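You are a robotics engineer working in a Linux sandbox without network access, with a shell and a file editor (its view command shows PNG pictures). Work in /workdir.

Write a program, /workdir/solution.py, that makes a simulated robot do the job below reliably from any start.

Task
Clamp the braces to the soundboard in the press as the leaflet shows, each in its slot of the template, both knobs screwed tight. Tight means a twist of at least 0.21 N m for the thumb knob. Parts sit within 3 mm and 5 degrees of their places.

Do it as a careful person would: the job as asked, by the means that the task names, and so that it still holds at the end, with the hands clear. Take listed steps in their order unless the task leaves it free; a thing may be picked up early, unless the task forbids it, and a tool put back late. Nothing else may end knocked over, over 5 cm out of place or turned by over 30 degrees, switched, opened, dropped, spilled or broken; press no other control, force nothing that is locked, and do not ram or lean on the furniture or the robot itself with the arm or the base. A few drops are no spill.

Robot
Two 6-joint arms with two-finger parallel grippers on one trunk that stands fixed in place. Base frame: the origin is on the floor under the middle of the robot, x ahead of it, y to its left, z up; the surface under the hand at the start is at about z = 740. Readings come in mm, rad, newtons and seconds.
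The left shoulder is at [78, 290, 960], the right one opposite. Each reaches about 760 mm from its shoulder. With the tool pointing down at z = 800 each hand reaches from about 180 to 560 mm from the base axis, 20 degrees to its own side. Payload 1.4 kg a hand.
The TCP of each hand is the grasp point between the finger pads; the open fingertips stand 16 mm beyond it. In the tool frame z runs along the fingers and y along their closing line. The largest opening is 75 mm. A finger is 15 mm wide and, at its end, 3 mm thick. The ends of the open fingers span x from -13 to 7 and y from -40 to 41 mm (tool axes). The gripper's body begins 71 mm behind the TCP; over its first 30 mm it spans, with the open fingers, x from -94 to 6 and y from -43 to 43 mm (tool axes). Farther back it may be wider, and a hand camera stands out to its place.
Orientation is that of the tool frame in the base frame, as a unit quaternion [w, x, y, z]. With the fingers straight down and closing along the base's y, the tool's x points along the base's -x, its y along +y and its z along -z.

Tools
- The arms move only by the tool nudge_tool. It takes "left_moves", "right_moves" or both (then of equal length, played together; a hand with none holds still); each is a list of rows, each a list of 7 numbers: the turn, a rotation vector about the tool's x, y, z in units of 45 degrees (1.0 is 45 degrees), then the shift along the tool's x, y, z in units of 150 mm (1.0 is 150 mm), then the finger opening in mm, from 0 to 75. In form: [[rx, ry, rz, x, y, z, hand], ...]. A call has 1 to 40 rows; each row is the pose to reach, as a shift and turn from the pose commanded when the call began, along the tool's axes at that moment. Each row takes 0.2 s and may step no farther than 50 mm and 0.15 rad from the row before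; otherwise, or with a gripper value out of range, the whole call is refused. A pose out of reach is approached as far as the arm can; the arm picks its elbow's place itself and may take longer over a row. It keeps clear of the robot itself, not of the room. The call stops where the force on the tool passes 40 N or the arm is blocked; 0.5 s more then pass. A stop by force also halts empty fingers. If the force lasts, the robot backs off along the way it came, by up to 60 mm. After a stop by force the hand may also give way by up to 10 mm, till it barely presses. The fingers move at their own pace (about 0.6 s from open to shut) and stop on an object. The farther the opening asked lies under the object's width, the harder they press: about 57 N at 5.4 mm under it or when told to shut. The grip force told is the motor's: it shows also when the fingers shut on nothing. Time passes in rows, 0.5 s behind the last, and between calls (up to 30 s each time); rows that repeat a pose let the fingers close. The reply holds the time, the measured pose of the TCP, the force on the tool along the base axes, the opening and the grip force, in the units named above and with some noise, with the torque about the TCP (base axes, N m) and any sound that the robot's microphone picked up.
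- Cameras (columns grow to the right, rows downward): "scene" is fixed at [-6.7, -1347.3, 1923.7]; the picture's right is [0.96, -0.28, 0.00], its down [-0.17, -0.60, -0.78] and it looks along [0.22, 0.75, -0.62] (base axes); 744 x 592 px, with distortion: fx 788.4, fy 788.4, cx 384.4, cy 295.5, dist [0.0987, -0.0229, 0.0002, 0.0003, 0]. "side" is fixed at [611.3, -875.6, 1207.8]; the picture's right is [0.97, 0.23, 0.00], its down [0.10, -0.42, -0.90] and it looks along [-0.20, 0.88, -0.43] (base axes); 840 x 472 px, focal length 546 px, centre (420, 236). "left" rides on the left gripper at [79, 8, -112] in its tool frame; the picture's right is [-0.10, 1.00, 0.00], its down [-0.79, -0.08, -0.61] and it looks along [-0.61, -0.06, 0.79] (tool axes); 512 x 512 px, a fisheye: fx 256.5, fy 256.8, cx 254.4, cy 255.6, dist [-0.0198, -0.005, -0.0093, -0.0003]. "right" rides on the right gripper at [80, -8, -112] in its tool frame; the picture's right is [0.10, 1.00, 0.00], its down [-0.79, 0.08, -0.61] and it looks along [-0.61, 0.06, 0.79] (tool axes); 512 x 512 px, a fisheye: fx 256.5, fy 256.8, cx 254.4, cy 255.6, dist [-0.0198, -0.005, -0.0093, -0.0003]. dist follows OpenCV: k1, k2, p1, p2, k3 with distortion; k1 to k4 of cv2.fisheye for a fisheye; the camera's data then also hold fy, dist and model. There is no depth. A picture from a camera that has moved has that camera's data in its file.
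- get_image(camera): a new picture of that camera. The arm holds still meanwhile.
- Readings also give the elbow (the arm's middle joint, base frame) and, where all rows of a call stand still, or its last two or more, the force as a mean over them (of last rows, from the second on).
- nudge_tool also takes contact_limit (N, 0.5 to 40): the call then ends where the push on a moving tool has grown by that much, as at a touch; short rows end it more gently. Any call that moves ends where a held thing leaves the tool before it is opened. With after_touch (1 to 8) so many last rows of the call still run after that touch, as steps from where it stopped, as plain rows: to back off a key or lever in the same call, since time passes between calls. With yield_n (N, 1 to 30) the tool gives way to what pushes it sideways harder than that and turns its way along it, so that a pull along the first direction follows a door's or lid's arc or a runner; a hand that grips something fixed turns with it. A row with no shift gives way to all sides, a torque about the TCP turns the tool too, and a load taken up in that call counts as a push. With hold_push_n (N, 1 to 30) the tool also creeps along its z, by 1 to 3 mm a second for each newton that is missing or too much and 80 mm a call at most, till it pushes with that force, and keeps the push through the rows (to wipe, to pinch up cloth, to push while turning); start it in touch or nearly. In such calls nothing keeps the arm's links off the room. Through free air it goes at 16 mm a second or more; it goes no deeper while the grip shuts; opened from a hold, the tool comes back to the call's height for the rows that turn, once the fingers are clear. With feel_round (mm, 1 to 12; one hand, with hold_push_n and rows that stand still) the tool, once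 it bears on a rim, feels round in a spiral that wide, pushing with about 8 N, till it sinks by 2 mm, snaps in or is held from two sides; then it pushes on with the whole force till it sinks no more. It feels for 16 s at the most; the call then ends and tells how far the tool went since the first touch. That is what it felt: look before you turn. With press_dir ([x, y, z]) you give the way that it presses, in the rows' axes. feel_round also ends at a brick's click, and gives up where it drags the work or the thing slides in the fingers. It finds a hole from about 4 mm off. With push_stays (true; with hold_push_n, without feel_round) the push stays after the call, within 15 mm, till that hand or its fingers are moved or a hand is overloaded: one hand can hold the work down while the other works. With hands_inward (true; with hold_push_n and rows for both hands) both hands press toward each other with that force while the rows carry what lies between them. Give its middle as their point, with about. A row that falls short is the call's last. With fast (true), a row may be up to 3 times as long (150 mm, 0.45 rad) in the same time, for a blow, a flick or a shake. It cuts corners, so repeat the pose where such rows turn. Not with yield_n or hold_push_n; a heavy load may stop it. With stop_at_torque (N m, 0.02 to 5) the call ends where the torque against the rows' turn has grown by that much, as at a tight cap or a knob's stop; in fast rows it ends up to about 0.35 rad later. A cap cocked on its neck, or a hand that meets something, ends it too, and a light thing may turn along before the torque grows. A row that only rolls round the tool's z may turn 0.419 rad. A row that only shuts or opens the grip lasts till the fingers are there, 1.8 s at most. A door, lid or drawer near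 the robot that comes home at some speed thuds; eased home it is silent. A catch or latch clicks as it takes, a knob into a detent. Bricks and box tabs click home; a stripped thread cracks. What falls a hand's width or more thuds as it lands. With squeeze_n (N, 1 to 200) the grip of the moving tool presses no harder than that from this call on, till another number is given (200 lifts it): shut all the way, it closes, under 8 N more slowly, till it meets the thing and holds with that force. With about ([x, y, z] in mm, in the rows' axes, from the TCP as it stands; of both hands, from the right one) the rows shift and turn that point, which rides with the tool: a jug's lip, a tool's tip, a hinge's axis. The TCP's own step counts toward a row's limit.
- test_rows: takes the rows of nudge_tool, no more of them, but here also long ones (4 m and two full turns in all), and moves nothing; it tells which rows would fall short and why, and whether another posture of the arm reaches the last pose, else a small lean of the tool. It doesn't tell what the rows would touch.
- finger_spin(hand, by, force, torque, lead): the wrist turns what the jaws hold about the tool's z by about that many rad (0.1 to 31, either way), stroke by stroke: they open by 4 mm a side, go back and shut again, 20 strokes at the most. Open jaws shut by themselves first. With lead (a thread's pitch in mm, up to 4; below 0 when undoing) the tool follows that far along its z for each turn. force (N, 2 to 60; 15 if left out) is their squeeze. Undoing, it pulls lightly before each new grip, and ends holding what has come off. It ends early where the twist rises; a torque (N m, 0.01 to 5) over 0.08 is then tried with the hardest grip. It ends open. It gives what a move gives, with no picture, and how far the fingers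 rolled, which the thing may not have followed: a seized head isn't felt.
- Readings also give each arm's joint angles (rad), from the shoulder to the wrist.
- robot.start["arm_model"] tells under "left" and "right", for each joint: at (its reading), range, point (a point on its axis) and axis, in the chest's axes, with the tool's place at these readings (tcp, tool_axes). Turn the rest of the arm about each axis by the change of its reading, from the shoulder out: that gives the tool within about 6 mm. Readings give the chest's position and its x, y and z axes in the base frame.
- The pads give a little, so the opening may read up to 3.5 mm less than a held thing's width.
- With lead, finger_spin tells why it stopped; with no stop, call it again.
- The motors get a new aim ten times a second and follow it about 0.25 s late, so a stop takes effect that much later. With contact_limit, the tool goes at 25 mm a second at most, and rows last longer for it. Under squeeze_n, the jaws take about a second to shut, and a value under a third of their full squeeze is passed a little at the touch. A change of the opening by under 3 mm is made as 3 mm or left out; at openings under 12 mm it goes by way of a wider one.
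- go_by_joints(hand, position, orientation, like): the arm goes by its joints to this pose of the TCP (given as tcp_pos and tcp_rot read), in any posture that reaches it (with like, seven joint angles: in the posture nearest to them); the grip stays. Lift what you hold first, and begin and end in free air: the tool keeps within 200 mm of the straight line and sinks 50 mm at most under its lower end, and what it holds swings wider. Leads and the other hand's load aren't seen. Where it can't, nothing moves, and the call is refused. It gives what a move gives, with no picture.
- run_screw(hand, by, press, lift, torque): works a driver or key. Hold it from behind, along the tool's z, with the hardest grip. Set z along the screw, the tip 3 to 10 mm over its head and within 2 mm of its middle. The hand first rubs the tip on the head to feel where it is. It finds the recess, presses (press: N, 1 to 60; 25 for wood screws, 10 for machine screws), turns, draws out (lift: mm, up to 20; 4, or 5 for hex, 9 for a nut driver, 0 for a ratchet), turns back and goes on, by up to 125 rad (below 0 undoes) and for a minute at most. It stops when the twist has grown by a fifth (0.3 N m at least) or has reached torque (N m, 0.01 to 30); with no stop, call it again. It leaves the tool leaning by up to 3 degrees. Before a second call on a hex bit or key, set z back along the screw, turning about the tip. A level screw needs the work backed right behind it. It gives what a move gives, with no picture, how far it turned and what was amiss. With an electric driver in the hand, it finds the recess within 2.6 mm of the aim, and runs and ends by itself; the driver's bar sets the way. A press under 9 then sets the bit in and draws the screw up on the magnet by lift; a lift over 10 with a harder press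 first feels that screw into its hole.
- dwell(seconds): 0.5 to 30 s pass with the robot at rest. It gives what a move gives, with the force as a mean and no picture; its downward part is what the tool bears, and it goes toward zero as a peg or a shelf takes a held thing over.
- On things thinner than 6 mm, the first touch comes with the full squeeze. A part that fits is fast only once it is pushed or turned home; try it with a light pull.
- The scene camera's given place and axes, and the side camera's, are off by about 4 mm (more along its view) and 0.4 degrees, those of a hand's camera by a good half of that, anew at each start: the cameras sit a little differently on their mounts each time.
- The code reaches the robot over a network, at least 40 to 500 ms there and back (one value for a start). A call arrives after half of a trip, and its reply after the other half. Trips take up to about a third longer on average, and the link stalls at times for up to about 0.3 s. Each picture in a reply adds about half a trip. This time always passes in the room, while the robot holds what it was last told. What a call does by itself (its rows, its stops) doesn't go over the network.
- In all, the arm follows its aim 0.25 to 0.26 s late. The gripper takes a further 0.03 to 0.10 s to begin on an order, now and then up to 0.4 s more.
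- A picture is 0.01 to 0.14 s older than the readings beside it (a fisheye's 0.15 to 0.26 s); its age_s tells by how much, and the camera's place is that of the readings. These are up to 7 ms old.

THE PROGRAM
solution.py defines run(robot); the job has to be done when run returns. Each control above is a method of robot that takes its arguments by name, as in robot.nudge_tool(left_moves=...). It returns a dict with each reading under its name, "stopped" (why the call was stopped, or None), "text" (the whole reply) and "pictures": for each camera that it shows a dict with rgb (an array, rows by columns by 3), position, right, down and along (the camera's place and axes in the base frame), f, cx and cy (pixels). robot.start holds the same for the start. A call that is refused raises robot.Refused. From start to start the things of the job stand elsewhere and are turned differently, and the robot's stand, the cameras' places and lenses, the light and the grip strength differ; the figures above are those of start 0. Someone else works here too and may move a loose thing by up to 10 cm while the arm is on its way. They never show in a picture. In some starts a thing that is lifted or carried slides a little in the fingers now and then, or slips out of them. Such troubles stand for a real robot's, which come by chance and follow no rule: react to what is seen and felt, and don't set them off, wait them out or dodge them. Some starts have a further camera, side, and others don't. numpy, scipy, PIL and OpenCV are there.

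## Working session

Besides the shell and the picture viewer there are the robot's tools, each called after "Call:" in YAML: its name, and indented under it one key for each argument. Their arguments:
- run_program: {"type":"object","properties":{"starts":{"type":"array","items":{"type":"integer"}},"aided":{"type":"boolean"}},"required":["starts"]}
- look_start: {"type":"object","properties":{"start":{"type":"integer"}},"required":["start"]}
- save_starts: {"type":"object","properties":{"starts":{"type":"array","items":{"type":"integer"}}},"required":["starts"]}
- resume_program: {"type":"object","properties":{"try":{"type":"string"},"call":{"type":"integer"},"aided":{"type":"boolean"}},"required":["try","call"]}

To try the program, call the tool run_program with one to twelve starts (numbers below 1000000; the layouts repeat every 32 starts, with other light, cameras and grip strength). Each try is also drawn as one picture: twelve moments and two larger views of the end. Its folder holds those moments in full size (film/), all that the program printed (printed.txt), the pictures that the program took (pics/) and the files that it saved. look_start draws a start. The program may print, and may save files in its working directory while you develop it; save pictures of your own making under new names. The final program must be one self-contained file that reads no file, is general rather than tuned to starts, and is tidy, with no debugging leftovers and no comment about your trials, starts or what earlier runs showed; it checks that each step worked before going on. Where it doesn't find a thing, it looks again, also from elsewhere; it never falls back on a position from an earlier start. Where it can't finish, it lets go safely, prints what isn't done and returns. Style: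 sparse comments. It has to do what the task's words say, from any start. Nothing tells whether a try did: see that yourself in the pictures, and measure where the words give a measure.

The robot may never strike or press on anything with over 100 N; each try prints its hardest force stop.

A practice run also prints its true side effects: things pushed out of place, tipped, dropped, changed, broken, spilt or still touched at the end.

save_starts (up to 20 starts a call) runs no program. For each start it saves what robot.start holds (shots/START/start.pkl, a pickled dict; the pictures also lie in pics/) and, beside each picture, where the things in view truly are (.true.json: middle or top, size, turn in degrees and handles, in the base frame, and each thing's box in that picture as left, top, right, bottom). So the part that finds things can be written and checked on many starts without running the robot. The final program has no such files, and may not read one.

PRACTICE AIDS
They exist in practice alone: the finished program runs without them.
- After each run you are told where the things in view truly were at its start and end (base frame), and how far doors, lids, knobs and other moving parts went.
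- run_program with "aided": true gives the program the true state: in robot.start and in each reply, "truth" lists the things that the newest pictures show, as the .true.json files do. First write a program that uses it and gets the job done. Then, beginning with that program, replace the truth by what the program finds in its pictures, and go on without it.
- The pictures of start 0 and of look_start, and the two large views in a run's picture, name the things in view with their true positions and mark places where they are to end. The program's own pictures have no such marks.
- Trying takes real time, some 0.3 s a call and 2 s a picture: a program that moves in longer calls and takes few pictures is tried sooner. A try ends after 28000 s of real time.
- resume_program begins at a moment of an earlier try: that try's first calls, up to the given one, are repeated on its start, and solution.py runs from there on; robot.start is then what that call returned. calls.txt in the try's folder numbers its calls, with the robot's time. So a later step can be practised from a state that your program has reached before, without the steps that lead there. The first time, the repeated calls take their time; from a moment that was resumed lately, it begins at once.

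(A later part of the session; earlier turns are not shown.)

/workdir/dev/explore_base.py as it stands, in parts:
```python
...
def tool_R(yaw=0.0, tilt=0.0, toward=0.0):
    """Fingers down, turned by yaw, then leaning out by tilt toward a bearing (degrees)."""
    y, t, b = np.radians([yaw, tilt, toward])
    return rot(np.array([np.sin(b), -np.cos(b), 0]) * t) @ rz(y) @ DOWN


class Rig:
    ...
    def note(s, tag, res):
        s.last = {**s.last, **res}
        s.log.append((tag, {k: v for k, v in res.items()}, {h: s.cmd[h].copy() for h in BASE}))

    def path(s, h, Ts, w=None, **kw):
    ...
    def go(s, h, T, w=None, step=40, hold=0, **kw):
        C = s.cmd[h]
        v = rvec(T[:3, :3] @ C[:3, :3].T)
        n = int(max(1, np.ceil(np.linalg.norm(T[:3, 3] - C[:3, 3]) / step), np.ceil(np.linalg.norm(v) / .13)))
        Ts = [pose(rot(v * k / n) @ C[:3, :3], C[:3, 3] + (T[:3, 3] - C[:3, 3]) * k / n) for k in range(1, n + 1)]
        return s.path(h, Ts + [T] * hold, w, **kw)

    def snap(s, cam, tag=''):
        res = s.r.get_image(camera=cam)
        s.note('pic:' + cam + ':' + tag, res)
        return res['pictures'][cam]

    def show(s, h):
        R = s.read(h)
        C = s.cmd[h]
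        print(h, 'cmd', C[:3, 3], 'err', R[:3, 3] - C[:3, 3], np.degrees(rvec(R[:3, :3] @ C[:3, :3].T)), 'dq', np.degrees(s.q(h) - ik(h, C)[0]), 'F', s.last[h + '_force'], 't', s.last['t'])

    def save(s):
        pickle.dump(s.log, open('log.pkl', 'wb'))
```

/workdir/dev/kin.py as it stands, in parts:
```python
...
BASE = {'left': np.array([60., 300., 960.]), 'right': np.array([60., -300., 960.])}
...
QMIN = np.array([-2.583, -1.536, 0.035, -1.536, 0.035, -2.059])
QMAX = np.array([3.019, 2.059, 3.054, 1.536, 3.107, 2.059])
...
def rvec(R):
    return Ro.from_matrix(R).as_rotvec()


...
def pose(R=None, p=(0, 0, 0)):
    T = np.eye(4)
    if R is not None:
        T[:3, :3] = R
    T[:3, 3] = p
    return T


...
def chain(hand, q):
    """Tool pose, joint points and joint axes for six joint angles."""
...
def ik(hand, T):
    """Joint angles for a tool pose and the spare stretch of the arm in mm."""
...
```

```bash
cd /workdir; python3 - <<'E'
import pickle,numpy as np
L=pickle.load(open('runs/003_start2/log.pkl','rb'))
std=('t:','left_','right_','chest')
for i,(tag,r,c) in enumerate(L):
    if tag=='move':
        print(i,[l for l in r['text'].split('\n') if not l.startswith(std)], [k for k in r if not k.startswith(('left_','right_','chest'))] if i==0 else '')
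print(L[1][1]['text'],L[1][1]['taken'],L[1][1]['truth'][:2] if isinstance(L[1][1]['truth'],list) else L[1][1]['truth'])
print({k:v for k,v in L[1][1]['pictures']['left'].items() if k!='rgb'})
E
python3 - <<'E'
from PIL import Image
fs=['002','004','007','009','011','013']
W=Image.new('RGB',(1536,1024))
for i,f in enumerate(fs): W.paste(Image.open(f'/workdir/runs/003_start2/pics/{f}_left.png').rotate(180),((i%3)*512,(i//3)*512))
W.save('/workdir/v1.png')
E
```

```text
0 ["left joints allow a turn about the tool's z of: [2.443, -1.571]"] ['stopped', 'text', 't', "left joints allow a turn about the tool's z of", 'truth', 'pictures']
2 ["left joints allow a turn about the tool's z of: [2.269, -1.745]"] 
4 ["left joints allow a turn about the tool's z of: [2.443, -1.571]"] 
6 ['left hand out of reach, approached as far as the arm can: row 3 (row 3: the arm is stretched; short by 7.0 mm and 0.0 rad)', "left joints allow a turn about the tool's z of: [0.0, 0.0]"] 
8 ["left joints allow a turn about the tool's z of: [2.618, -1.396]"] 
10 ["left joints allow a turn about the tool's z of: [2.443, -1.571]"] 
12 ["left joints allow a turn about the tool's z of: [2.443, -1.745]"] 
14 ['left hand out of reach, approached as far as the arm can: row 6 (row 6: joint 4 at its end (1 is at the shoulder); short by 12.0 mm and 0.105 rad)', "left joints allow a turn about the tool's z of: [0.0, -1.571]"] 
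16 ["left joints allow a turn about the tool's z of: [2.443, -1.745]"] 
18 ["left joints allow a turn about the tool's z of: [2.443, -1.745]"] 
20 ["left joints allow a turn about the tool's z of: [2.618, -1.571]"] 
22 ["left joints allow a turn about the tool's z of: [2.618, -1.396]"] 
24 ['left hand out of reach, approached as far as the arm can: row 5 (row 5: joint 4 at its end (1 is at the shoulder); short by 22.0 mm and 0.087 rad)', "left joints allow a turn about the tool's z of: [0.0, -1.571]"] 
26 ["left joints allow a turn about the tool's z of: [2.793, -1.396]"] 
28 ["left joints allow a turn about the tool's z of: [2.618, -1.571]"] 
30 ["left joints allow a turn about the tool's z of: [2.094, -2.094]"] 
32 ["left joints allow a turn about the tool's z of: [2.094, -2.094]"] 
34 ["left joints allow a turn about the tool's z of: [1.92, -2.094]"] 
36 ["left joints allow a turn about the tool's z of: [1.92, -2.094]"] 
38 ["left joints allow a turn about the tool's z of: [1.745, -2.443]"] 
39 ['right hand out of reach, approached as far as the arm can: row 6 (row 6: joint 4 at its end (1 is at the shoulder); short by 19.0 mm and 0.017 rad)', "right joints allow a turn about the tool's z of: [2.094, -2.094]"] 
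41 ["right joints allow a turn about the tool's z of: [2.094, -2.094]"] 
43 ["right joints allow a turn about the tool's z of: [2.094, -2.094]"] 
45 ["right joints allow a turn about the tool's z of: [2.094, -2.094]"] 
47 ["right joints allow a turn about the tool's z of: [2.443, -1.745]"] 
49 ["right joints allow a turn about the tool's z of: [2.967, -1.222]"] 
51 ["right joints allow a turn about the tool's z of: [3.316, -1.047]"] 
taken  [{'name': 'spruce soundboard', 'centre': [343.0, 318.0, 765.0], 'size': [288.0, 170.0, 2.0], 'yaw': 178.0, 'tilt': 0, 'foot_top_z': [764.0, 766.0]}, {'name': 'orange template', 'centre': [410.0, -219.0, 767.0], 'size': [288.0, 119.0, 7.0], 'yaw': 180.0, 'tilt': 0, 'foot_top_z': [764.0, 771.0]}]
{'position': array([ 378.1,   64.1, 1021.8]), 'right': array([0.0681, 0.9964, 0.049 ]), 'down': array([ 0.0305, -0.0511,  0.9982]), 'along': array([ 0.9972, -0.0665, -0.0338]), 'f': 256.5, 'cx': 254.4, 'cy': 255.6, 'fy': 256.8, 'dist': array([-0.0198, -0.005 , -0.0093, -0.0003]), 'model': 'fisheye', 'age_s': 0.214}
```

View /workdir/v1.png

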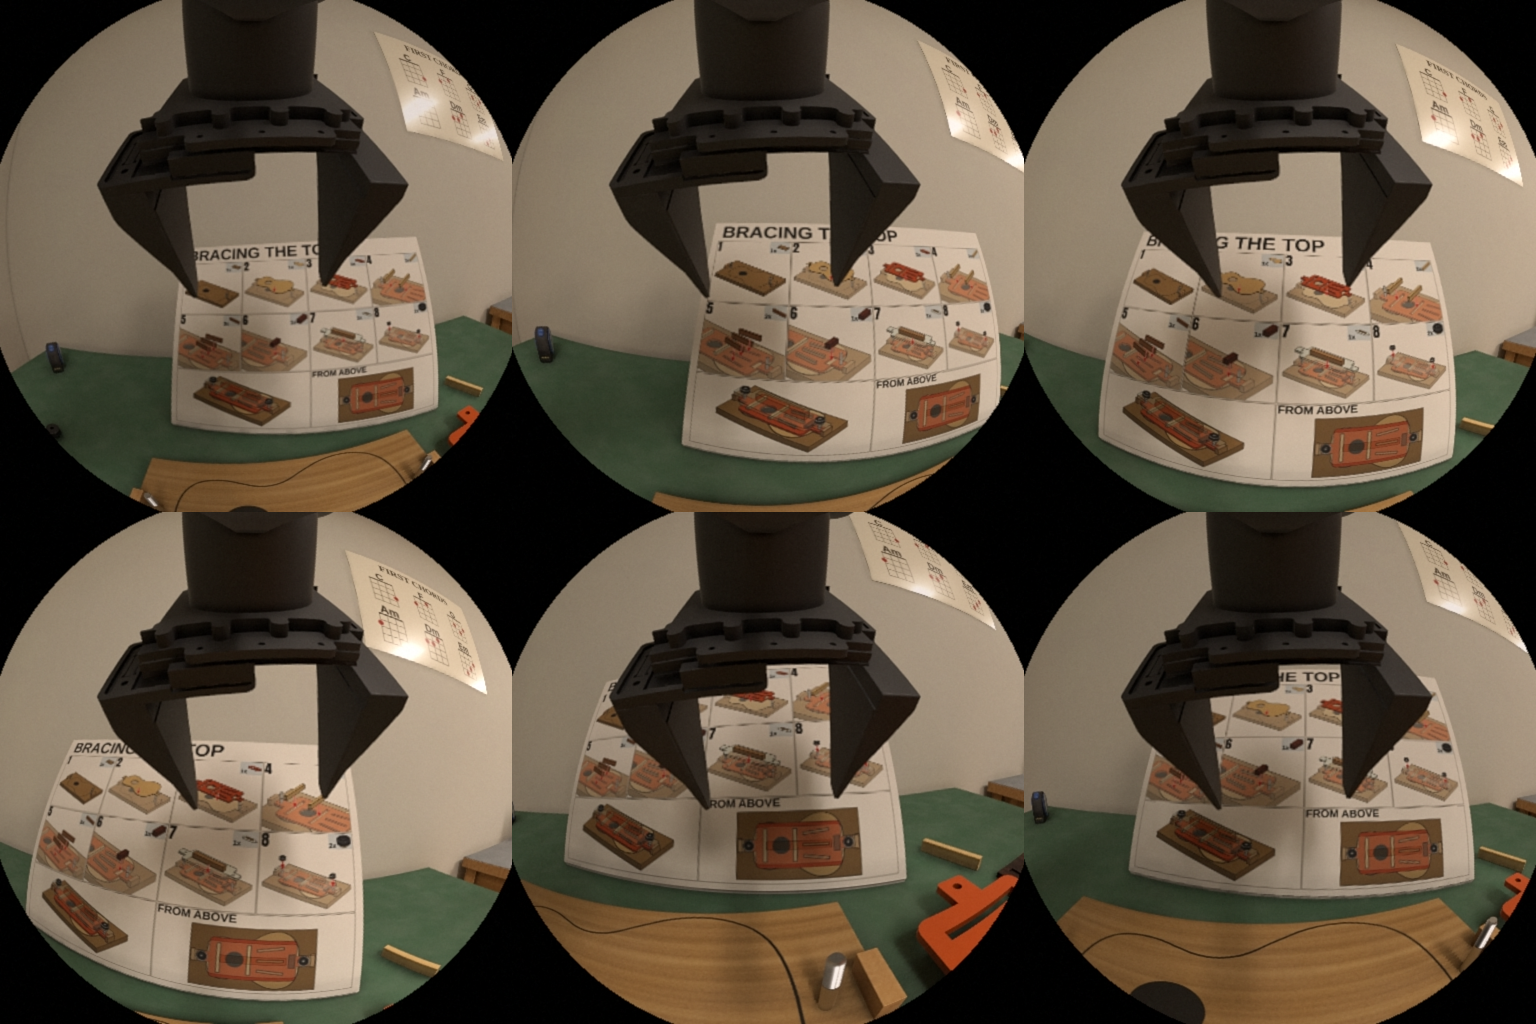

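```bash
cd /workdir; python3 - <<'E'
from PIL import Image
im=Image.open('/workdir/runs/003_start2/pics/007_left.png').rotate(180).crop((60,220,450,500)).resize((1560,1120),Image.LANCZOS); im.save('v1.png')
fs=['018_left','020_left','023_left','025_left','032_left','037_left']
W=Image.new('RGB',(1536,1024))
for i,f in enumerate(fs): W.paste(Image.open(f'/workdir/runs/003_start2/pics/{f}.png').rotate(180),((i%3)*512,(i//3)*512))
W.save('/workdir/v2.png')
E
```

```text
(no output)
```

View /workdir/v1.png

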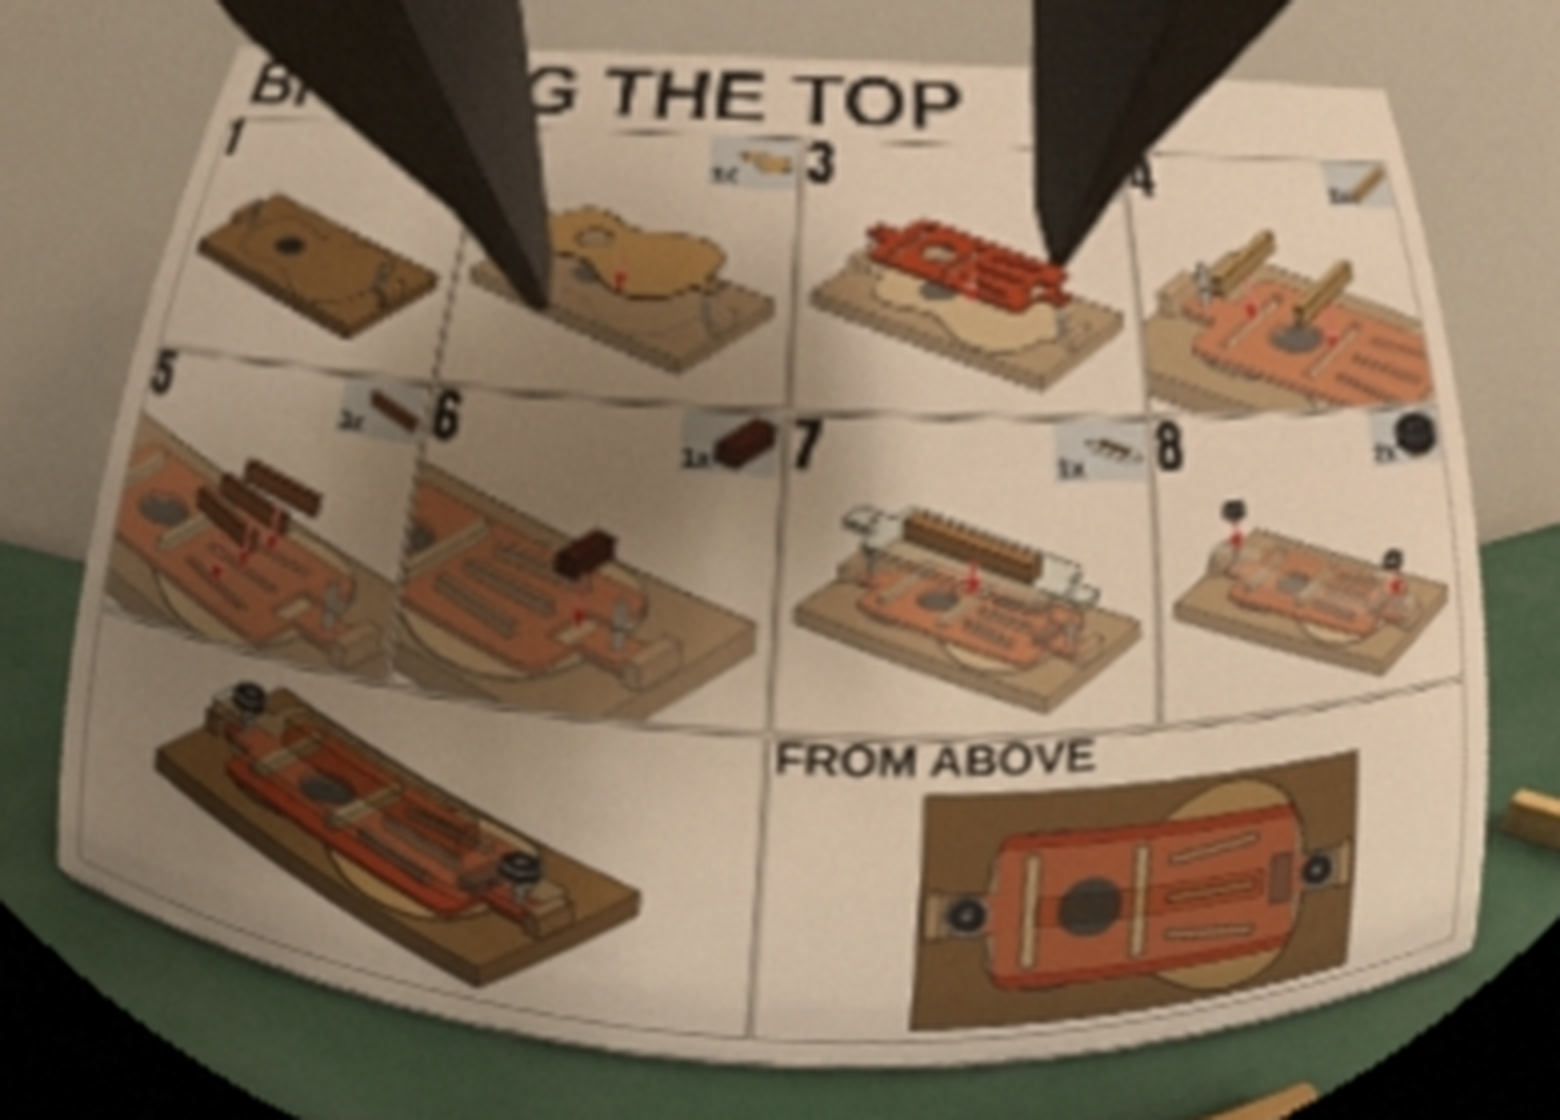

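View /workdir/v2.png

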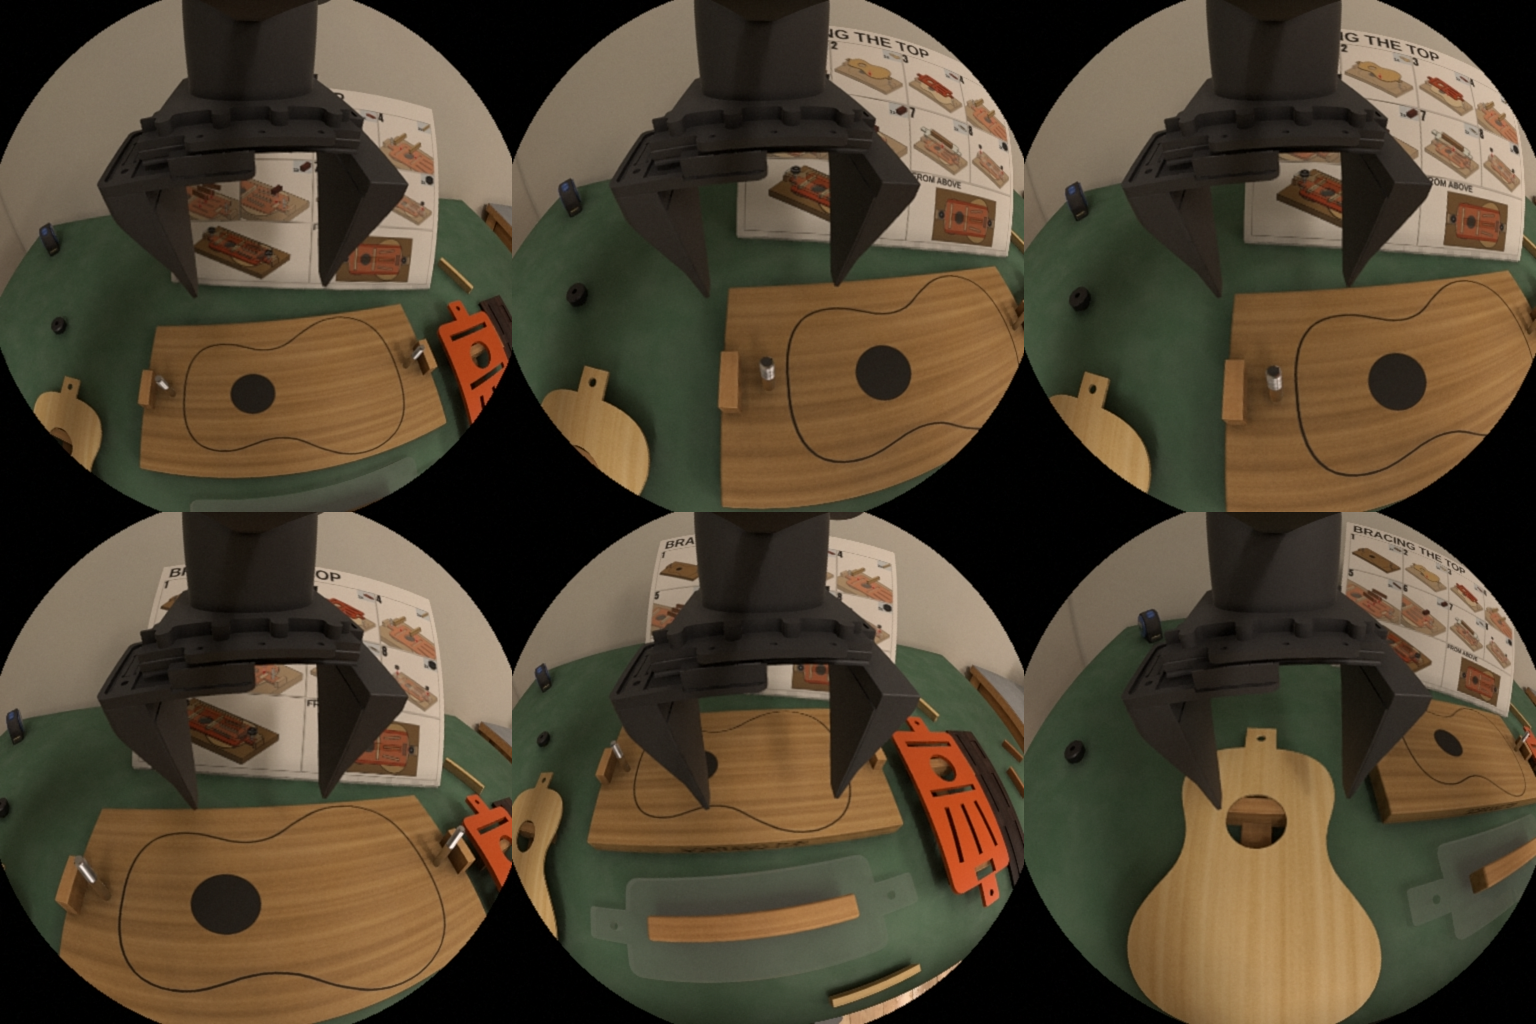

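```bash
cd /workdir; cat >> dev/explore_base.py <<'E'

    def goq(s, h, q, w=None, hold=0, slow=1.0, **kw):
        q0 = ik(h, s.cmd[h])[0]
        n = 1
        while True:
            Ts = [chain(h, q0 + (q - q0) * k / n)[0] for k in range(n + 1)]
            if all(np.linalg.norm(a[:3, 3] - b[:3, 3]) < 45 / slow and np.linalg.norm(rvec(a[:3, :3].T @ b[:3, :3])) < .14 / slow for a, b in zip(Ts, Ts[1:])):
                break
            n += 1
        return s.path(h, Ts[1:] + [Ts[-1]] * hold, w, **kw)


def reachable(h, T, m=0.06, spare=8):
    q, sp = ik(h, T)
    return sp > spare and (q > QMIN + m).all() and (q < QMAX - m).all()
E
cat > dev/ex2.py <<'E'
import time


def run(robot):
    g = Rig(robot)
    rng = np.random.default_rng(1)
    tr = {t['name']: t for t in robot.start['truth']}
    px, py = 485, 40
    try:
        for h in ['left', 'right']:
            s = 1 if h == 'left' else -1
            n = 0
            while n < 26:
                if n < 16:
                    c = np.array([px + rng.uniform(-60, 40), py + rng.uniform(-140, 140), rng.uniform(850, 930)])
                elif h == 'left':
                    c = np.array([rng.uniform(300, 500), rng.uniform(100, 400), rng.uniform(830, 920)])
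                else:
                    c = np.array([rng.uniform(330, 560), rng.uniform(-260, -160), rng.uniform(830, 920)])
                b = np.degrees(np.arctan2(c[1] - 300 * s, c[0] - 60))
                T = pose(tool_R(b + rng.uniform(-100, 100), rng.uniform(0, 30), b + rng.uniform(-40, 40)), c)
                if not reachable(h, T) or (T @ [79, 0, -112, 1])[2] < 890:
                    continue
                n += 1
                q = ik(h, T)[0]
                mid = chain(h, (q + ik(h, g.cmd[h])[0]) / 2)[0]
                if mid[2, 3] < 830:
                    n -= 1
                    continue
                g.goq(h, q, hold=2)
                g.show(h)
                g.snap(h)
                if n in (3, 9):
                    for k in range(3):
                        g.note('dwell', robot.dwell(seconds=1.0 + 2 * k)); g.show(h)
                    for k in range(25):
                        q1 = q + np.radians(rng.normal(0, 1.5, 6))
                        if not reachable(h, chain(h, q1)[0], .03, 4):
                            continue
                        g.goq(h, q1); g.show(h)
                        if k < 4:
                            g.snap(h)
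            T = pose(tool_R(), (300, 450 * s, 950))
            g.goq(h, ik(h, T)[0]); g.show(h)
            T = pose(tool_R(10), (330, 420 * s, 930))
            res = robot.go_by_joints(hand=h, position=list(T[:3, 3]), orientation=list(Ro.from_matrix(T[:3, :3]).as_quat()[[3, 0, 1, 2]]))
            g.cmd[h] = T
            g.note('gbj', res); print(res['text']); g.show(h)
            for dz in (20, -20):
                T2 = T.copy(); T2[2, 3] += dz
                g.go(h, T2); g.show(h)
        g.snap('scene'); g.snap('side')
    finally:
        g.save()
E
cat dev/kin.py dev/explore_base.py dev/ex2.py > solution.py
```

```text
(no output)
```

Call:
run_program:
  starts: [2,23]
  aided: true

```text
start 2: the program ran to its end; ended at 341 s after 242 calls; force stops 0; side effects: none; picture: runs/004_start2/film.png
truly, at the start (base frame, mm): spruce soundboard middle [343.0, 318.0, 765.0], turned 178.0 degrees; orange template middle [410.0, -219.0, 767.0], turned 180.0 degrees; cross brace middle [622.0, -290.0, 748.0], turned 20.0 degrees; cross brace middle [237.0, -64.0, 748.0], turned 93.0 degrees; tail block middle [284.0, -465.0, 748.0], turned 162.0 degrees; fan brace middle [498.0, -524.0, 748.0], turned -139.0 degrees; fan brace middle [422.0, -455.0, 748.0], turned -165.0 degrees; fan brace middle [483.0, -299.0, 748.0], turned -177.0 degrees; clear caul middle [319.0, 37.0, 757.0], turned -87.0 degrees; thumb knob middle [578.0, 394.0, 748.0], turned -170.0 degrees; thumb knob middle [471.0, 542.0, 748.0], turned 97.0 degrees; press base middle [485.0, 40.0, 774.0], turned -90.0 degrees; soundboard rest middle [328.0, 319.0, 752.0], turned -92.0 degrees; brace holder middle [404.0, -352.0, 743.0], turned -90.0 degrees; template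 rest middle [395.0, -218.0, 752.0], turned -90.0 degrees; leaflet middle [736.0, -19.0, 873.0], turned -99.0 degrees
truly, at the end (base frame, mm): spruce soundboard middle [343.0, 318.0, 765.0], turned 178.0 degrees; orange template middle [410.0, -219.0, 767.0], turned 180.0 degrees; cross brace middle [622.0, -290.0, 748.0], turned 20.0 degrees; cross brace middle [237.0, -64.0, 748.0], turned 93.0 degrees; tail block middle [284.0, -465.0, 748.0], turned 162.0 degrees; fan brace middle [498.0, -524.0, 748.0], turned -139.0 degrees; fan brace middle [422.0, -455.0, 748.0], turned -165.0 degrees; fan brace middle [483.0, -299.0, 748.0], turned -177.0 degrees; clear caul middle [319.0, 37.0, 757.0], turned -87.0 degrees; thumb knob middle [578.0, 394.0, 748.0], turned -170.0 degrees; thumb knob middle [471.0, 542.0, 748.0], turned 97.0 degrees; soundboard rest middle [328.0, 319.0, 752.0], turned -92.0 degrees; brace holder middle [404.0, -352.0, 743.0], turned -90.0 degrees; template rest middle [395.0, -218.0, 752.0], turned -90.0 degrees; press base middle [485.0, 40.0, 774.0], turned -90.0 degrees
-1.18  1.58 -0.96 -0.75  0.46] F [-4.5, -0.3, -0.8] t 304.6
right cmd [ 442.93 -192.53  914.68] err [ 0.37  3.93 -5.38] [0.25 0.73 1.22] dq [ 0.37  1.31 -0.56 -0.   -0.52 -0.74] F [4.4, 0.8, 0.7] t 308.2
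right cmd [ 342.12 -197.79  886.57] err [-1.02 -0.11 -1.37] [ 0.1   1.14 -1.02] dq [-0.11  0.88 -1.    1.1  -0.43  0.97] F [3.1, 0.4, 0.1] t 313.7
right cmd [ 537.27 -258.46  857.24] err [ 1.23 -1.24  6.06] [-0.43 -0.84  0.78] dq [ 0.06 -0.95  0.49 -0.23  0.39 -0.73] F [-7.5, -0.6, 0.2] t 316.8
right cmd [ 525.28 -225.53  851.87] err [ -2.68  -2.87 -10.87] [-0.6   1.67 -1.01] dq [-0.2   1.9  -0.84  0.81  0.26  0.82] F [6.3, 1.3, -1.0] t 319.0
right cmd [ 402.54 -239.22  873.91] err [ 0.06  0.12 -3.81] [-0.97  1.01  0.85] dq [ 0.4   1.29 -0.94  0.93  0.61 -0.85] F [3.7, 1.4, 0.2] t 322.6
right cmd [ 435.83 -204.06  858.65] err [-1.43 -0.94  2.35] [ 0.96 -0.41 -0.92] dq [-0.37 -1.02  0.93 -0.62 -0.74  0.82] F [-3.7, -1.8, -1.3] t 326.8
right cmd [ 480.9  -168.39  861.91] err [-1.4   2.39  5.59] [ 0.25 -0.84  1.33] dq [ 0.36 -1.2   0.75 -0.28 -0.28 -0.94] F [-6.2, -1.1, -0.4] t 330.9
right cmd [ 549.22 -177.54  870.63] err [-1.72 -0.96 -2.93] [ 0.51  1.12 -0.78] dq [-0.22  0.59 -0.83  1.05 -0.52  0.88] F [2.3, 0.5, 0.7] t 334.5
right cmd [ 300. -450.  950.] err [ 7.1 -4.  -1.5] [-0.8  -0.11  1.49] dq [ 0.34  1.27 -1.18 -0.58  0.58 -1.15] F [2.6, -2.2, 1.4] t 337.6
t: 338.6
left_tcp_pos: [328.4, 419.9, 911.6]
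left_tcp_rot: [-0.001, -0.085, 0.996, 0.001]
left_force: [0.7, -0.7, 0.1]
left_ft_torque: [0.0, -0.01, -0.05]
left_width: 75.0
left_gripper_force: 0.1
left_joint angles: [-0.386, 0.278, 0.0, 1.78, 1.084, 1.574, -0.218]
left_elbow: [146.1, 335.0, 1213.9]
right_tcp_pos: [329.5, -420.7, 937.1]
right_tcp_rot: [0.004, -0.079, 0.997, -0.002]
right_force: [0.6, -0.5, 0.6]
right_ft_torque: [-0.03, 0.07, 0.0]
right_width: 75.0
right_gripper_force: 0.0
right_joint angles: [-0.349, 0.234, 0.0, 1.731, 1.166, 1.573, -0.508]
right_elbow: [136.2, -327.8, 1216.9]
chest position: [-0.1, 0.1, 959.7]
chest axes: [[1.0, 0.0, 0.0], [0.0, 1.0, 0.0], [0.0, 0.0, 1.0]]
right cmd [ 330. -420.  930.] err [-0.5 -0.7  7.1] [-0.19 -0.48 -0.94] dq [-0.27 -0.8  -0.8   0.99  0.13  0.62] F [0.6, -0.5, 0.6] t 338.6
right cmd [ 330. -420.  950.] err [ 0.  -0.1 -3.4] [-0.09 -0.24 -0.6 ] dq [-0.1  -0.06  0.84 -1.04  0.13  0.62] F [-3.3, 0.8, -1.7] t 339.5
right cmd [ 330. -420.  910.] err [-5.6  1.5  5.9] [ 0.26  0.94 -0.6 ] dq [-0.1  -0.43 -0.52  2.06  0.13  0.51] F [0.4, -0.1, 0.8] t 340.4

start 23: the program ran to its end; ended at 367 s after 242 calls; force stops 0; side effects: none; picture: runs/004_start23/film.png
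truly, at the start (base frame, mm): spruce soundboard middle [380.0, 308.0, 765.0], turned 178.0 degrees; orange template middle [419.0, -212.0, 767.0], turned -179.0 degrees; cross brace middle [504.0, -458.0, 748.0], turned -83.0 degrees; cross brace middle [588.0, -469.0, 748.0], turned 40.0 degrees; tail block middle [350.0, -301.0, 748.0], turned 6.0 degrees; fan brace middle [417.0, -331.0, 752.0], turned 0.0 degrees; fan brace middle [352.0, -459.0, 748.0], turned -107.0 degrees; fan brace middle [575.0, -331.0, 748.0], turned 119.0 degrees; clear caul middle [313.0, 28.0, 757.0], turned -89.0 degrees; thumb knob middle [335.0, 475.0, 748.0], turned 36.0 degrees; thumb knob middle [440.0, 480.0, 748.0], turned 124.0 degrees; press base middle [485.0, 40.0, 774.0], turned -90.0 degrees; soundboard rest middle [365.0, 309.0, 752.0], turned -92.0 degrees; template rest middle [404.0, -212.0, 752.0], turned -89.0 degrees; brace holder middle [404.0, -352.0, 743.0], turned -90.0 degrees
truly, at the end (base frame, mm): spruce soundboard middle [380.0, 308.0, 765.0], turned 178.0 degrees; orange template middle [419.0, -212.0, 767.0], turned -179.0 degrees; cross brace middle [504.0, -458.0, 748.0], turned -83.0 degrees; cross brace middle [588.0, -469.0, 748.0], turned 40.0 degrees; tail block middle [350.0, -301.0, 748.0], turned 6.0 degrees; fan brace middle [417.0, -331.0, 752.0], turned 0.0 degrees; fan brace middle [352.0, -459.0, 748.0], turned -107.0 degrees; fan brace middle [575.0, -331.0, 748.0], turned 119.0 degrees; clear caul middle [313.0, 28.0, 757.0], turned -89.0 degrees; thumb knob middle [335.0, 475.0, 748.0], turned 36.0 degrees; thumb knob middle [440.0, 480.0, 748.0], turned 124.0 degrees; brace holder middle [404.0, -352.0, 743.0], turned -90.0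 degrees; soundboard rest middle [365.0, 309.0, 752.0], turned -92.0 degrees; template rest middle [404.0, -212.0, 752.0], turned -89.0 degrees; press base middle [485.0, 40.0, 774.0], turned -90.0 degrees
4 -0.08 -0.16 -0.75  0.69] F [-4.4, -0.5, -0.3] t 328.3
right cmd [ 442.93 -192.53  914.68] err [ 0.77  3.33 -5.48] [-0.06  1.2   1.08] dq [ 0.37  1.71 -1.25  0.68 -0.4  -0.74] F [4.4, 0.8, 0.2] t 332.1
right cmd [ 342.12 -197.79  886.57] err [-0.92 -0.01 -1.97] [ 0.24  1.17 -0.9 ] dq [-0.22  0.88 -0.77  0.81 -0.49  0.97] F [2.7, 0.7, 0.2] t 337.7
right cmd [ 537.27 -258.46  857.24] err [-1.27  0.76  4.76] [-0.64 -0.69  0.77] dq [ 0.41 -1.47  1.81 -0.86  0.74 -0.39] F [-5.8, -1.7, -0.8] t 341.1
right cmd [ 525.28 -225.53  851.87] err [-4.68 -3.47 -9.97] [-0.85  1.27 -0.94] dq [-0.08  0.81  0.94 -0.34  0.55  0.82] F [4.5, 1.4, -1.1] t 343.5
right cmd [ 402.54 -239.22  873.91] err [-0.94 -1.28 -3.81] [-0.99  1.    0.96] dq [ 0.23  0.95 -0.66  0.93  0.61 -1.02] F [3.0, 0.8, -0.8] t 347.3
right cmd [ 435.83 -204.06  858.65] err [-0.73 -1.24  1.95] [ 0.8  -0.04 -0.81] dq [-0.37 -0.62  0.47 -0.22 -0.62  0.59] F [-3.9, -1.6, -0.4] t 351.7
right cmd [ 480.9  -168.39  861.91] err [-0.8   3.79  5.39] [ 0.38 -0.71  1.12] dq [ 0.42 -0.91  0.34 -0.17 -0.33 -0.6 ] F [-4.2, -1.2, 0.4] t 356.1
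right cmd [ 549.22 -177.54  870.63] err [-0.92 -1.16 -8.53] [ 0.53  1.28 -0.77] dq [-0.34  1.34 -0.6   0.48 -0.69  0.65] F [3.5, 1.6, -0.5] t 359.9
right cmd [ 300. -450.  950.] err [ 3.5 -2.  -2.5] [-0.8   0.    1.38] dq [ 0.57  0.53 -0.09 -0.75  0.7  -0.86] F [3.4, -1.7, 0.3] t 363.3
t: 364.3
left_tcp_pos: [327.9, 420.1, 910.4]
left_tcp_rot: [-0.001, -0.084, 0.996, 0.001]
left_force: [-0.7, -0.3, 0.1]
left_ft_torque: [0.01, 0.02, 0.0]
left_width: 75.0
left_gripper_force: 0.1
left_joint angles: [-0.387, 0.279, 0.0, 1.784, 1.079, 1.573, -0.222]
left_elbow: [146.0, 335.0, 1213.8]
right_tcp_pos: [327.6, -420.1, 934.2]
right_tcp_rot: [-0.002, -0.079, 0.997, -0.001]
right_force: [-1.2, 1.0, 0.0]
right_ft_torque: [-0.06, 0.12, -0.03]
right_width: 75.0
right_gripper_force: 0.0
right_joint angles: [-0.347, 0.239, 0.0, 1.74, 1.164, 1.574, -0.504]
right_elbow: [138.0, -328.0, 1215.9]
chest position: [-0.0, 0.1, 960.0]
chest axes: [[1.0, 0.0, 0.0], [0.0, 1.0, 0.0], [0.0, 0.0, 1.0]]
right cmd [ 330. -420.  930.] err [-2.4 -0.1  4.2] [-0.13  0.22 -0.94] dq [-0.15 -0.51 -0.28  0.87  0.18  0.85] F [-1.2, 1.0, 0.0] t 364.3
right cmd [ 330. -420.  950.] err [ 0.9 -1.  -3.3] [-0.21 -0.25 -0.71] dq [-0.1   0.11  0.61 -1.04  0.18  0.62] F [-2.4, 0.6, -0.7] t 365.3
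right cmd [ 330. -420.  910.] err [-4.2  0.1  5.2] [ 0.14  1.05 -0.71] dq [-0.15 -0.03 -0.92  2.01  0.18  0.51] F [-0.5, 1.0, 0.7] t 366.3
```

```bash
cd /workdir; ls runs; cut -c1-200 runs/*_start23/printed.txt | head -42
```

```text
003_start2
004_start2
004_start23
left cmd [476.18 166.13 861.53] err [ 2.82  0.17 10.07] [ 0.4  -1.19 -0.46] dq [ 0.08 -0.9  -0.81  0.73  0.56 -0.47] F [0.8, 0.0, 0.8] t 3.1
left cmd [507.77  14.58 893.97] err [-2.07  2.92  4.23] [-0.37  0.68  0.68] dq [-0.22 -0.7  -0.16  1.13 -0.52  0.77] F [-4.5, 4.5, -0.9] t 9.7
left cmd [457.97 120.76 874.26] err [1.33 1.14 5.04] [ 0.4  -1.22 -0.64] dq [ 0.17 -1.06  0.73 -0.47  0.79 -0.62] F [-5.9, 2.4, -1.6] t 13.7
left cmd [457.97 120.76 874.26] err [1.43 1.04 5.14] [ 0.29 -1.19 -0.65] dq [ 0.17 -1.06  0.62 -0.47  0.79 -0.5 ] F [-4.9, 2.5, 0.1] t 15.9
left cmd [457.97 120.76 874.26] err [1.63 0.94 5.14] [ 0.29 -1.19 -0.65] dq [ 0.17 -0.95  0.5  -0.47  0.79 -0.5 ] F [-4.9, 2.7, -1.2] t 19.7
left cmd [457.97 120.76 874.26] err [1.43 1.24 5.24] [ 0.32 -1.08 -0.65] dq [ 0.06 -0.95  0.45 -0.24  0.68 -0.5 ] F [-5.2, 1.9, -0.8] t 25.4
left cmd [465.27 132.21 877.07] err [-2.57 -1.81  2.53] [-0.42  0.25 -0.84] dq [ 0.26 -0.56  0.49  0.06 -0.52 -0.58] F [-2.8, 1.2, -0.5] t 26.4
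left cmd [476.98 147.38 895.93] err [ -2.18   3.22 -12.93] [1.21 1.68 0.55] dq [-0.06  1.89 -0.04  0.28  0.59  0.37] F [-1.2, 0.9, -1.3] t 27.8
left cmd [441.14 104.68 890.09] err [ 2.86 -1.68 -5.89] [-0.34 -0.27 -0.45] dq [-0.02  0.61  0.27 -1.24 -0.18 -0.47] F [0.9, -0.7, -0.7] t 29.4
left cmd [459.96 121.3  891.22] err [-0.66  5.5  -7.72] [1.8  1.01 0.91] dq [-0.26  1.41 -0.55  0.8   1.26  0.52] F [2.0, -0.5, 0.3] t 30.9
left cmd [460.57 121.27 885.24] err [-0.07  2.83 -1.94] [-0.37  0.75  0.42] dq [-0.52  0.36 -0.15  0.3  -0.64 -0.03] F [0.3, 0.1, -0.3] t 32.3
left cmd [457.55 117.6  862.2 ] err [2.85 1.   8.5 ] [-0.98 -0.4   0.43] dq [-0.49 -0.68 -0.84  0.64 -0.71 -0.04] F [0.9, -0.5, 0.9] t 33.3
left cmd [448.02 108.8  880.4 ] err [  4.78   4.1  -12.2 ] [1.1  0.09 0.12] dq [-0.34  1.87 -0.35 -0.84  0.95 -0.32] F [4.3, -2.5, 0.6] t 34.3
left cmd [470.41 115.82 876.59] err [-8.31 -1.72 -4.49] [ 0.1   1.5  -0.55] dq [ 0.38 -0.15  1.4   0.22 -0.59  0.03] F [-3.6, 1.7, -1.7] t 35.2
left cmd [466.63 119.97 876.11] err [ 1.37 -3.07  3.59] [-1.02 -0.84 -0.5 ] dq [ 0.11 -0.82  0.4  -0.74 -0.53 -0.23] F [-5.1, 1.2, -1.1] t 36.2
left cmd [453.56 133.01 865.4 ] err [7.54 0.09 8.5 ] [-0.19 -2.11  0.49] dq [-0.21 -0.87 -0.68 -0.5   0.74  0.34] F [1.3, -0.2, 1.4] t 37.4
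left cmd [451.15 118.96 874.58] err [ 3.55  6.34 -2.98] [0.95 0.02 0.56] dq [-0.58  0.81 -0.72  0.44  0.83 -0.09] F [4.1, -2.3, 0.6] t 38.4
left cmd [456.89 111.61 870.64] err [-4.59  1.59  0.76] [-0.54  0.9  -0.8 ] dq [-0.12 -0.76  1.29  0.16 -0.85 -0.92] F [-3.3, 1.7, 0.0] t 39.4
left cmd [458.86 117.13 872.12] err [-3.26  0.37 -0.42] [-0.5   0.77  1.18] dq [-0.22 -0.13  0.47  0.2  -0.68  0.98] F [-0.3, 0.5, 0.3] t 40.4
left cmd [463.82 115.61 882.56] err [-2.22  3.49 -6.26] [ 1.17  0.49 -1.48] dq [ 0.1   0.21  1.15 -0.46  0.68 -1.4 ] F [-2.3, 0.5, -2.0] t 41.3
left cmd [446.39 125.37 860.38] err [ 6.21 -2.17  8.72] [-0.34 -1.9   0.85] dq [ 0.08 -0.75 -0.92 -0.24  0.5   0.85] F [1.1, -0.9, 1.9] t 42.5
left cmd [452.    99.26 879.63] err [-4.7   1.94 -5.73] [ 0.28  1.4  -0.89] dq [-0.05  0.42  0.74  0.23 -0.41 -0.86] F [-2.1, 1.1, -1.1] t 43.5
left cmd [457.25 114.86 878.58] err [-1.55  2.04 -4.18] [ 0.85  0.31 -0.1 ] dq [ 0.12  0.29  0.6  -0.26  0.62 -0.07] F [-4.4, 2.0, -1.4] t 44.5
left cmd [469.74 108.87 907.48] err [ -3.64   0.43 -15.08] [0.12 2.04 1.08] dq [-0.22  1.51  0.71 -0.37 -0.74  0.88] F [0.1, 0.0, -2.1] t 45.8
left cmd [469.85 128.93 872.41] err [ 4.45  2.87 12.09] [ 0.34 -1.75 -0.54] dq [-0.13 -1.26 -0.64  0.4   0.91 -0.9 ] F [0.3, -0.3, 1.2] t 47.0
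left cmd [465.34 122.17 871.67] err [3.76 3.63 9.03] [ 0.09 -1.07  1.25] dq [-0.54 -0.79 -0.72  0.51  0.59  0.64] F [0.8, -0.1, 1.6] t 48.0
left cmd [458.24 120.37 893.94] err [  2.06   3.23 -11.94] [ 0.45  0.53 -0.32] dq [-0.35  1.2   0.65 -1.17  0.19 -0.71] F [0.3, -0.7, -2.1] t 49.0
left cmd [456.65 117.74 880.54] err [0.75 1.86 1.16] [-0.21  0.35  1.08] dq [-0.48  0.14 -0.64  0.61 -0.32  0.66] F [0.6, -0.6, 0.0] t 50.0
left cmd [464.95 102.76 886.77] err [-3.75  7.84 -5.27] [ 1.55  1.38 -0.83] dq [-0.39  0.4   0.48  0.88  0.58 -1.22] F [-2.0, 1.4, -0.3] t 51.0
left cmd [478.09 131.31 885.6 ] err [ 0.11 -1.91  1.5 ] [-0.94 -0.19  0.96] dq [-0.18 -0.5   0.45 -0.58 -0.73  0.88] F [-4.4, 3.5, -1.0] t 52.0
left cmd [455.37 138.92 868.77] err [ 9.13 -2.72  8.83] [-1.54 -1.86  0.24] dq [-0.49 -0.32 -1.81 -0.15 -0.79 -0.13] F [-0.2, 0.3, 1.9] t 52.9
left cmd [460.98  79.62 880.48] err [-0.18  3.98 -9.18] [1.19 0.91 0.97] dq [-0.24  1.21 -0.08  0.05  0.82  0.67] F [3.7, -2.4, 0.9] t 54.9
left cmd [474.36 172.05 872.84] err [-1.26 -1.85 -9.24] [ 0.08  1.44 -0.96] dq [ 0.24  1.83 -0.95  0.58 -0.37 -0.7 ] F [3.9, -1.1, -0.4] t 58.7
left cmd [485.57 125.69 900.43] err [ -1.27   5.01 -13.83] [1.11 1.36 1.07] dq [-0.33  1.38  0.76 -0.61  0.72  0.53] F [0.8, 0.5, -1.5] t 62.5
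left cmd [469.68   4.12 888.17] err [-0.68 -2.82  5.93] [-1.25 -0.43  0.51] dq [ 0.13 -1.15  0.74 -0.84 -0.57  0.56] F [-2.7, 2.6, -0.1] t 65.9
left cmd [463.78 121.66 898.41] err [-1.38 -2.16 -7.41] [ 0.38  0.97 -0.91] dq [ 0.28  1.28 -0.4   0.17 -0.15 -0.63] F [2.6, -0.9, 0.4] t 71.7
left cmd [453.76 119.17 870.1 ] err [-1.66  2.13 -8.9 ] [0.12 1.77 0.82] dq [-0.35  1.38 -0.57  0.84 -0.54  0.77] F [3.3, -1.6, -0.9] t 77.3
left cmd [453.76 119.17 870.1 ] err [-0.96  1.73 -8.4 ] [0.16 1.56 0.5 ] dq [-0.35  1.32 -0.45  0.61 -0.54  0.48] F [3.5, -1.2, -0.4] t 79.5
left cmd [453.76 119.17 870.1 ] err [-1.16  1.73 -8.4 ] [0.16 1.56 0.5 ] dq [-0.29  1.32 -0.45  0.61 -0.54  0.48] F [2.7, -1.4, 0.6] t 83.2
left cmd [453.76 119.17 870.1 ] err [-1.46  1.63 -8.3 ] [0.23 1.47 0.52] dq [-0.29  1.32 -0.4   0.61 -0.54  0.48] F [2.2, -1.3, -1.3] t 89.0
left cmd [459.35 116.83 870.17] err [-6.35  3.87 -8.17] [0.92 1.63 0.61] dq [0.09 0.57 0.52 0.8  0.31 0.68] F [-0.3, 0.9, -0.9] t 90.0
left cmd [463.47 129.1  877.77] err [ -4.57  -1.4  -11.27] [ 0.3   1.78 -0.  ] dq [ 0.26  1.47 -0.09  0.43 -0.45  0.63] F [1.4, -1.6, -2.1] t 91.4
```

```bash
cd /workdir; cat > dev/plot.py <<'E'
import numpy as np, cv2
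def scatter(panels,out,cols=3,W=480,H=360):
    rows=(len(panels)+cols-1)//cols
    im=np.full((rows*H,cols*W,3),255,np.uint8)
    cs=[(200,0,0),(0,0,220),(0,140,0),(0,140,220),(160,0,160),(90,90,90)]
    for i,(title,series,*lim) in enumerate(panels):
        ox,oy=(i%cols)*W,(i//cols)*H
        X=np.concatenate([np.asarray(s[0],float) for s in series]);Y=np.concatenate([np.asarray(s[1],float) for s in series])
        x0,x1,y0,y1=lim[0] if lim else (X.min(),X.max(),Y.min(),Y.max())
        x1+=1e-9;y1+=1e-9
        f=lambda x,y:(int(ox+45+(np.clip(x,x0,x1)-x0)/(x1-x0)*(W-60)),int(oy+H-25-(np.clip(y,y0,y1)-y0)/(y1-y0)*(H-50)))
        for t in np.linspace(0,1,5):
            x=x0+t*(x1-x0);y=y0+t*(y1-y0)
            cv2.line(im,f(x,y0),f(x,y1),(215,215,215));cv2.line(im,f(x0,y),f(x1,y),(215,215,215))
            cv2.putText(im,f'{x:.3g}',(f(x,y0)[0]-12,oy+H-8),0,.38,(0,0,0));cv2.putText(im,f'{y:.3g}',(ox+2,f(x0,y)[1]+4),0,.38,(0,0,0))
        cv2.putText(im,title,(ox+50,oy+16),0,.5,(0,0,0))
        for k,s in enumerate(series):
            for x,y in zip(s[0],s[1]): cv2.circle(im,f(x,y),2,cs[k%6],-1)
            if len(s)>2: cv2.polylines(im,[np.array([f(x,y) for x,y in zip(s[0],s[1])])],False,cs[k%6])
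    cv2.imwrite(out,im)
E
python3 - <<'E'
import sys; sys.path.insert(0,'dev')
from kin import *
from plot import *
import pickle
S=[[] for _ in range(6)]
for run in ['004_start2','004_start23']:
    L=pickle.load(open(f'runs/{run}/log.pkl','rb'))
    for h in BASE:
        X=[];Y=[];prev=None;pc=None
        for tag,r,c in L:
            if tag not in('move','dwell'): continue
            q=np.array(r[h+'_joint angles'])[[0,1,3,4,5,6]]
            qc=ik(h,c[h])[0]
            if prev is not None and np.abs(qc-pc).max()>1e-6:
                X.append(np.degrees(qc-prev));Y.append(np.degrees(q-qc))
            prev=q;pc=qc
        X=np.array(X);Y=np.array(Y)
        for j in range(6): S[j].append((X[:,j],Y[:,j]))
scatter([(f'j{j+1} (q-cmd) vs (cmd-qprev)',S[j],(-8,8,-2,2)) for j in range(6)],'v1.png')
E
```

```text
(no output)
```

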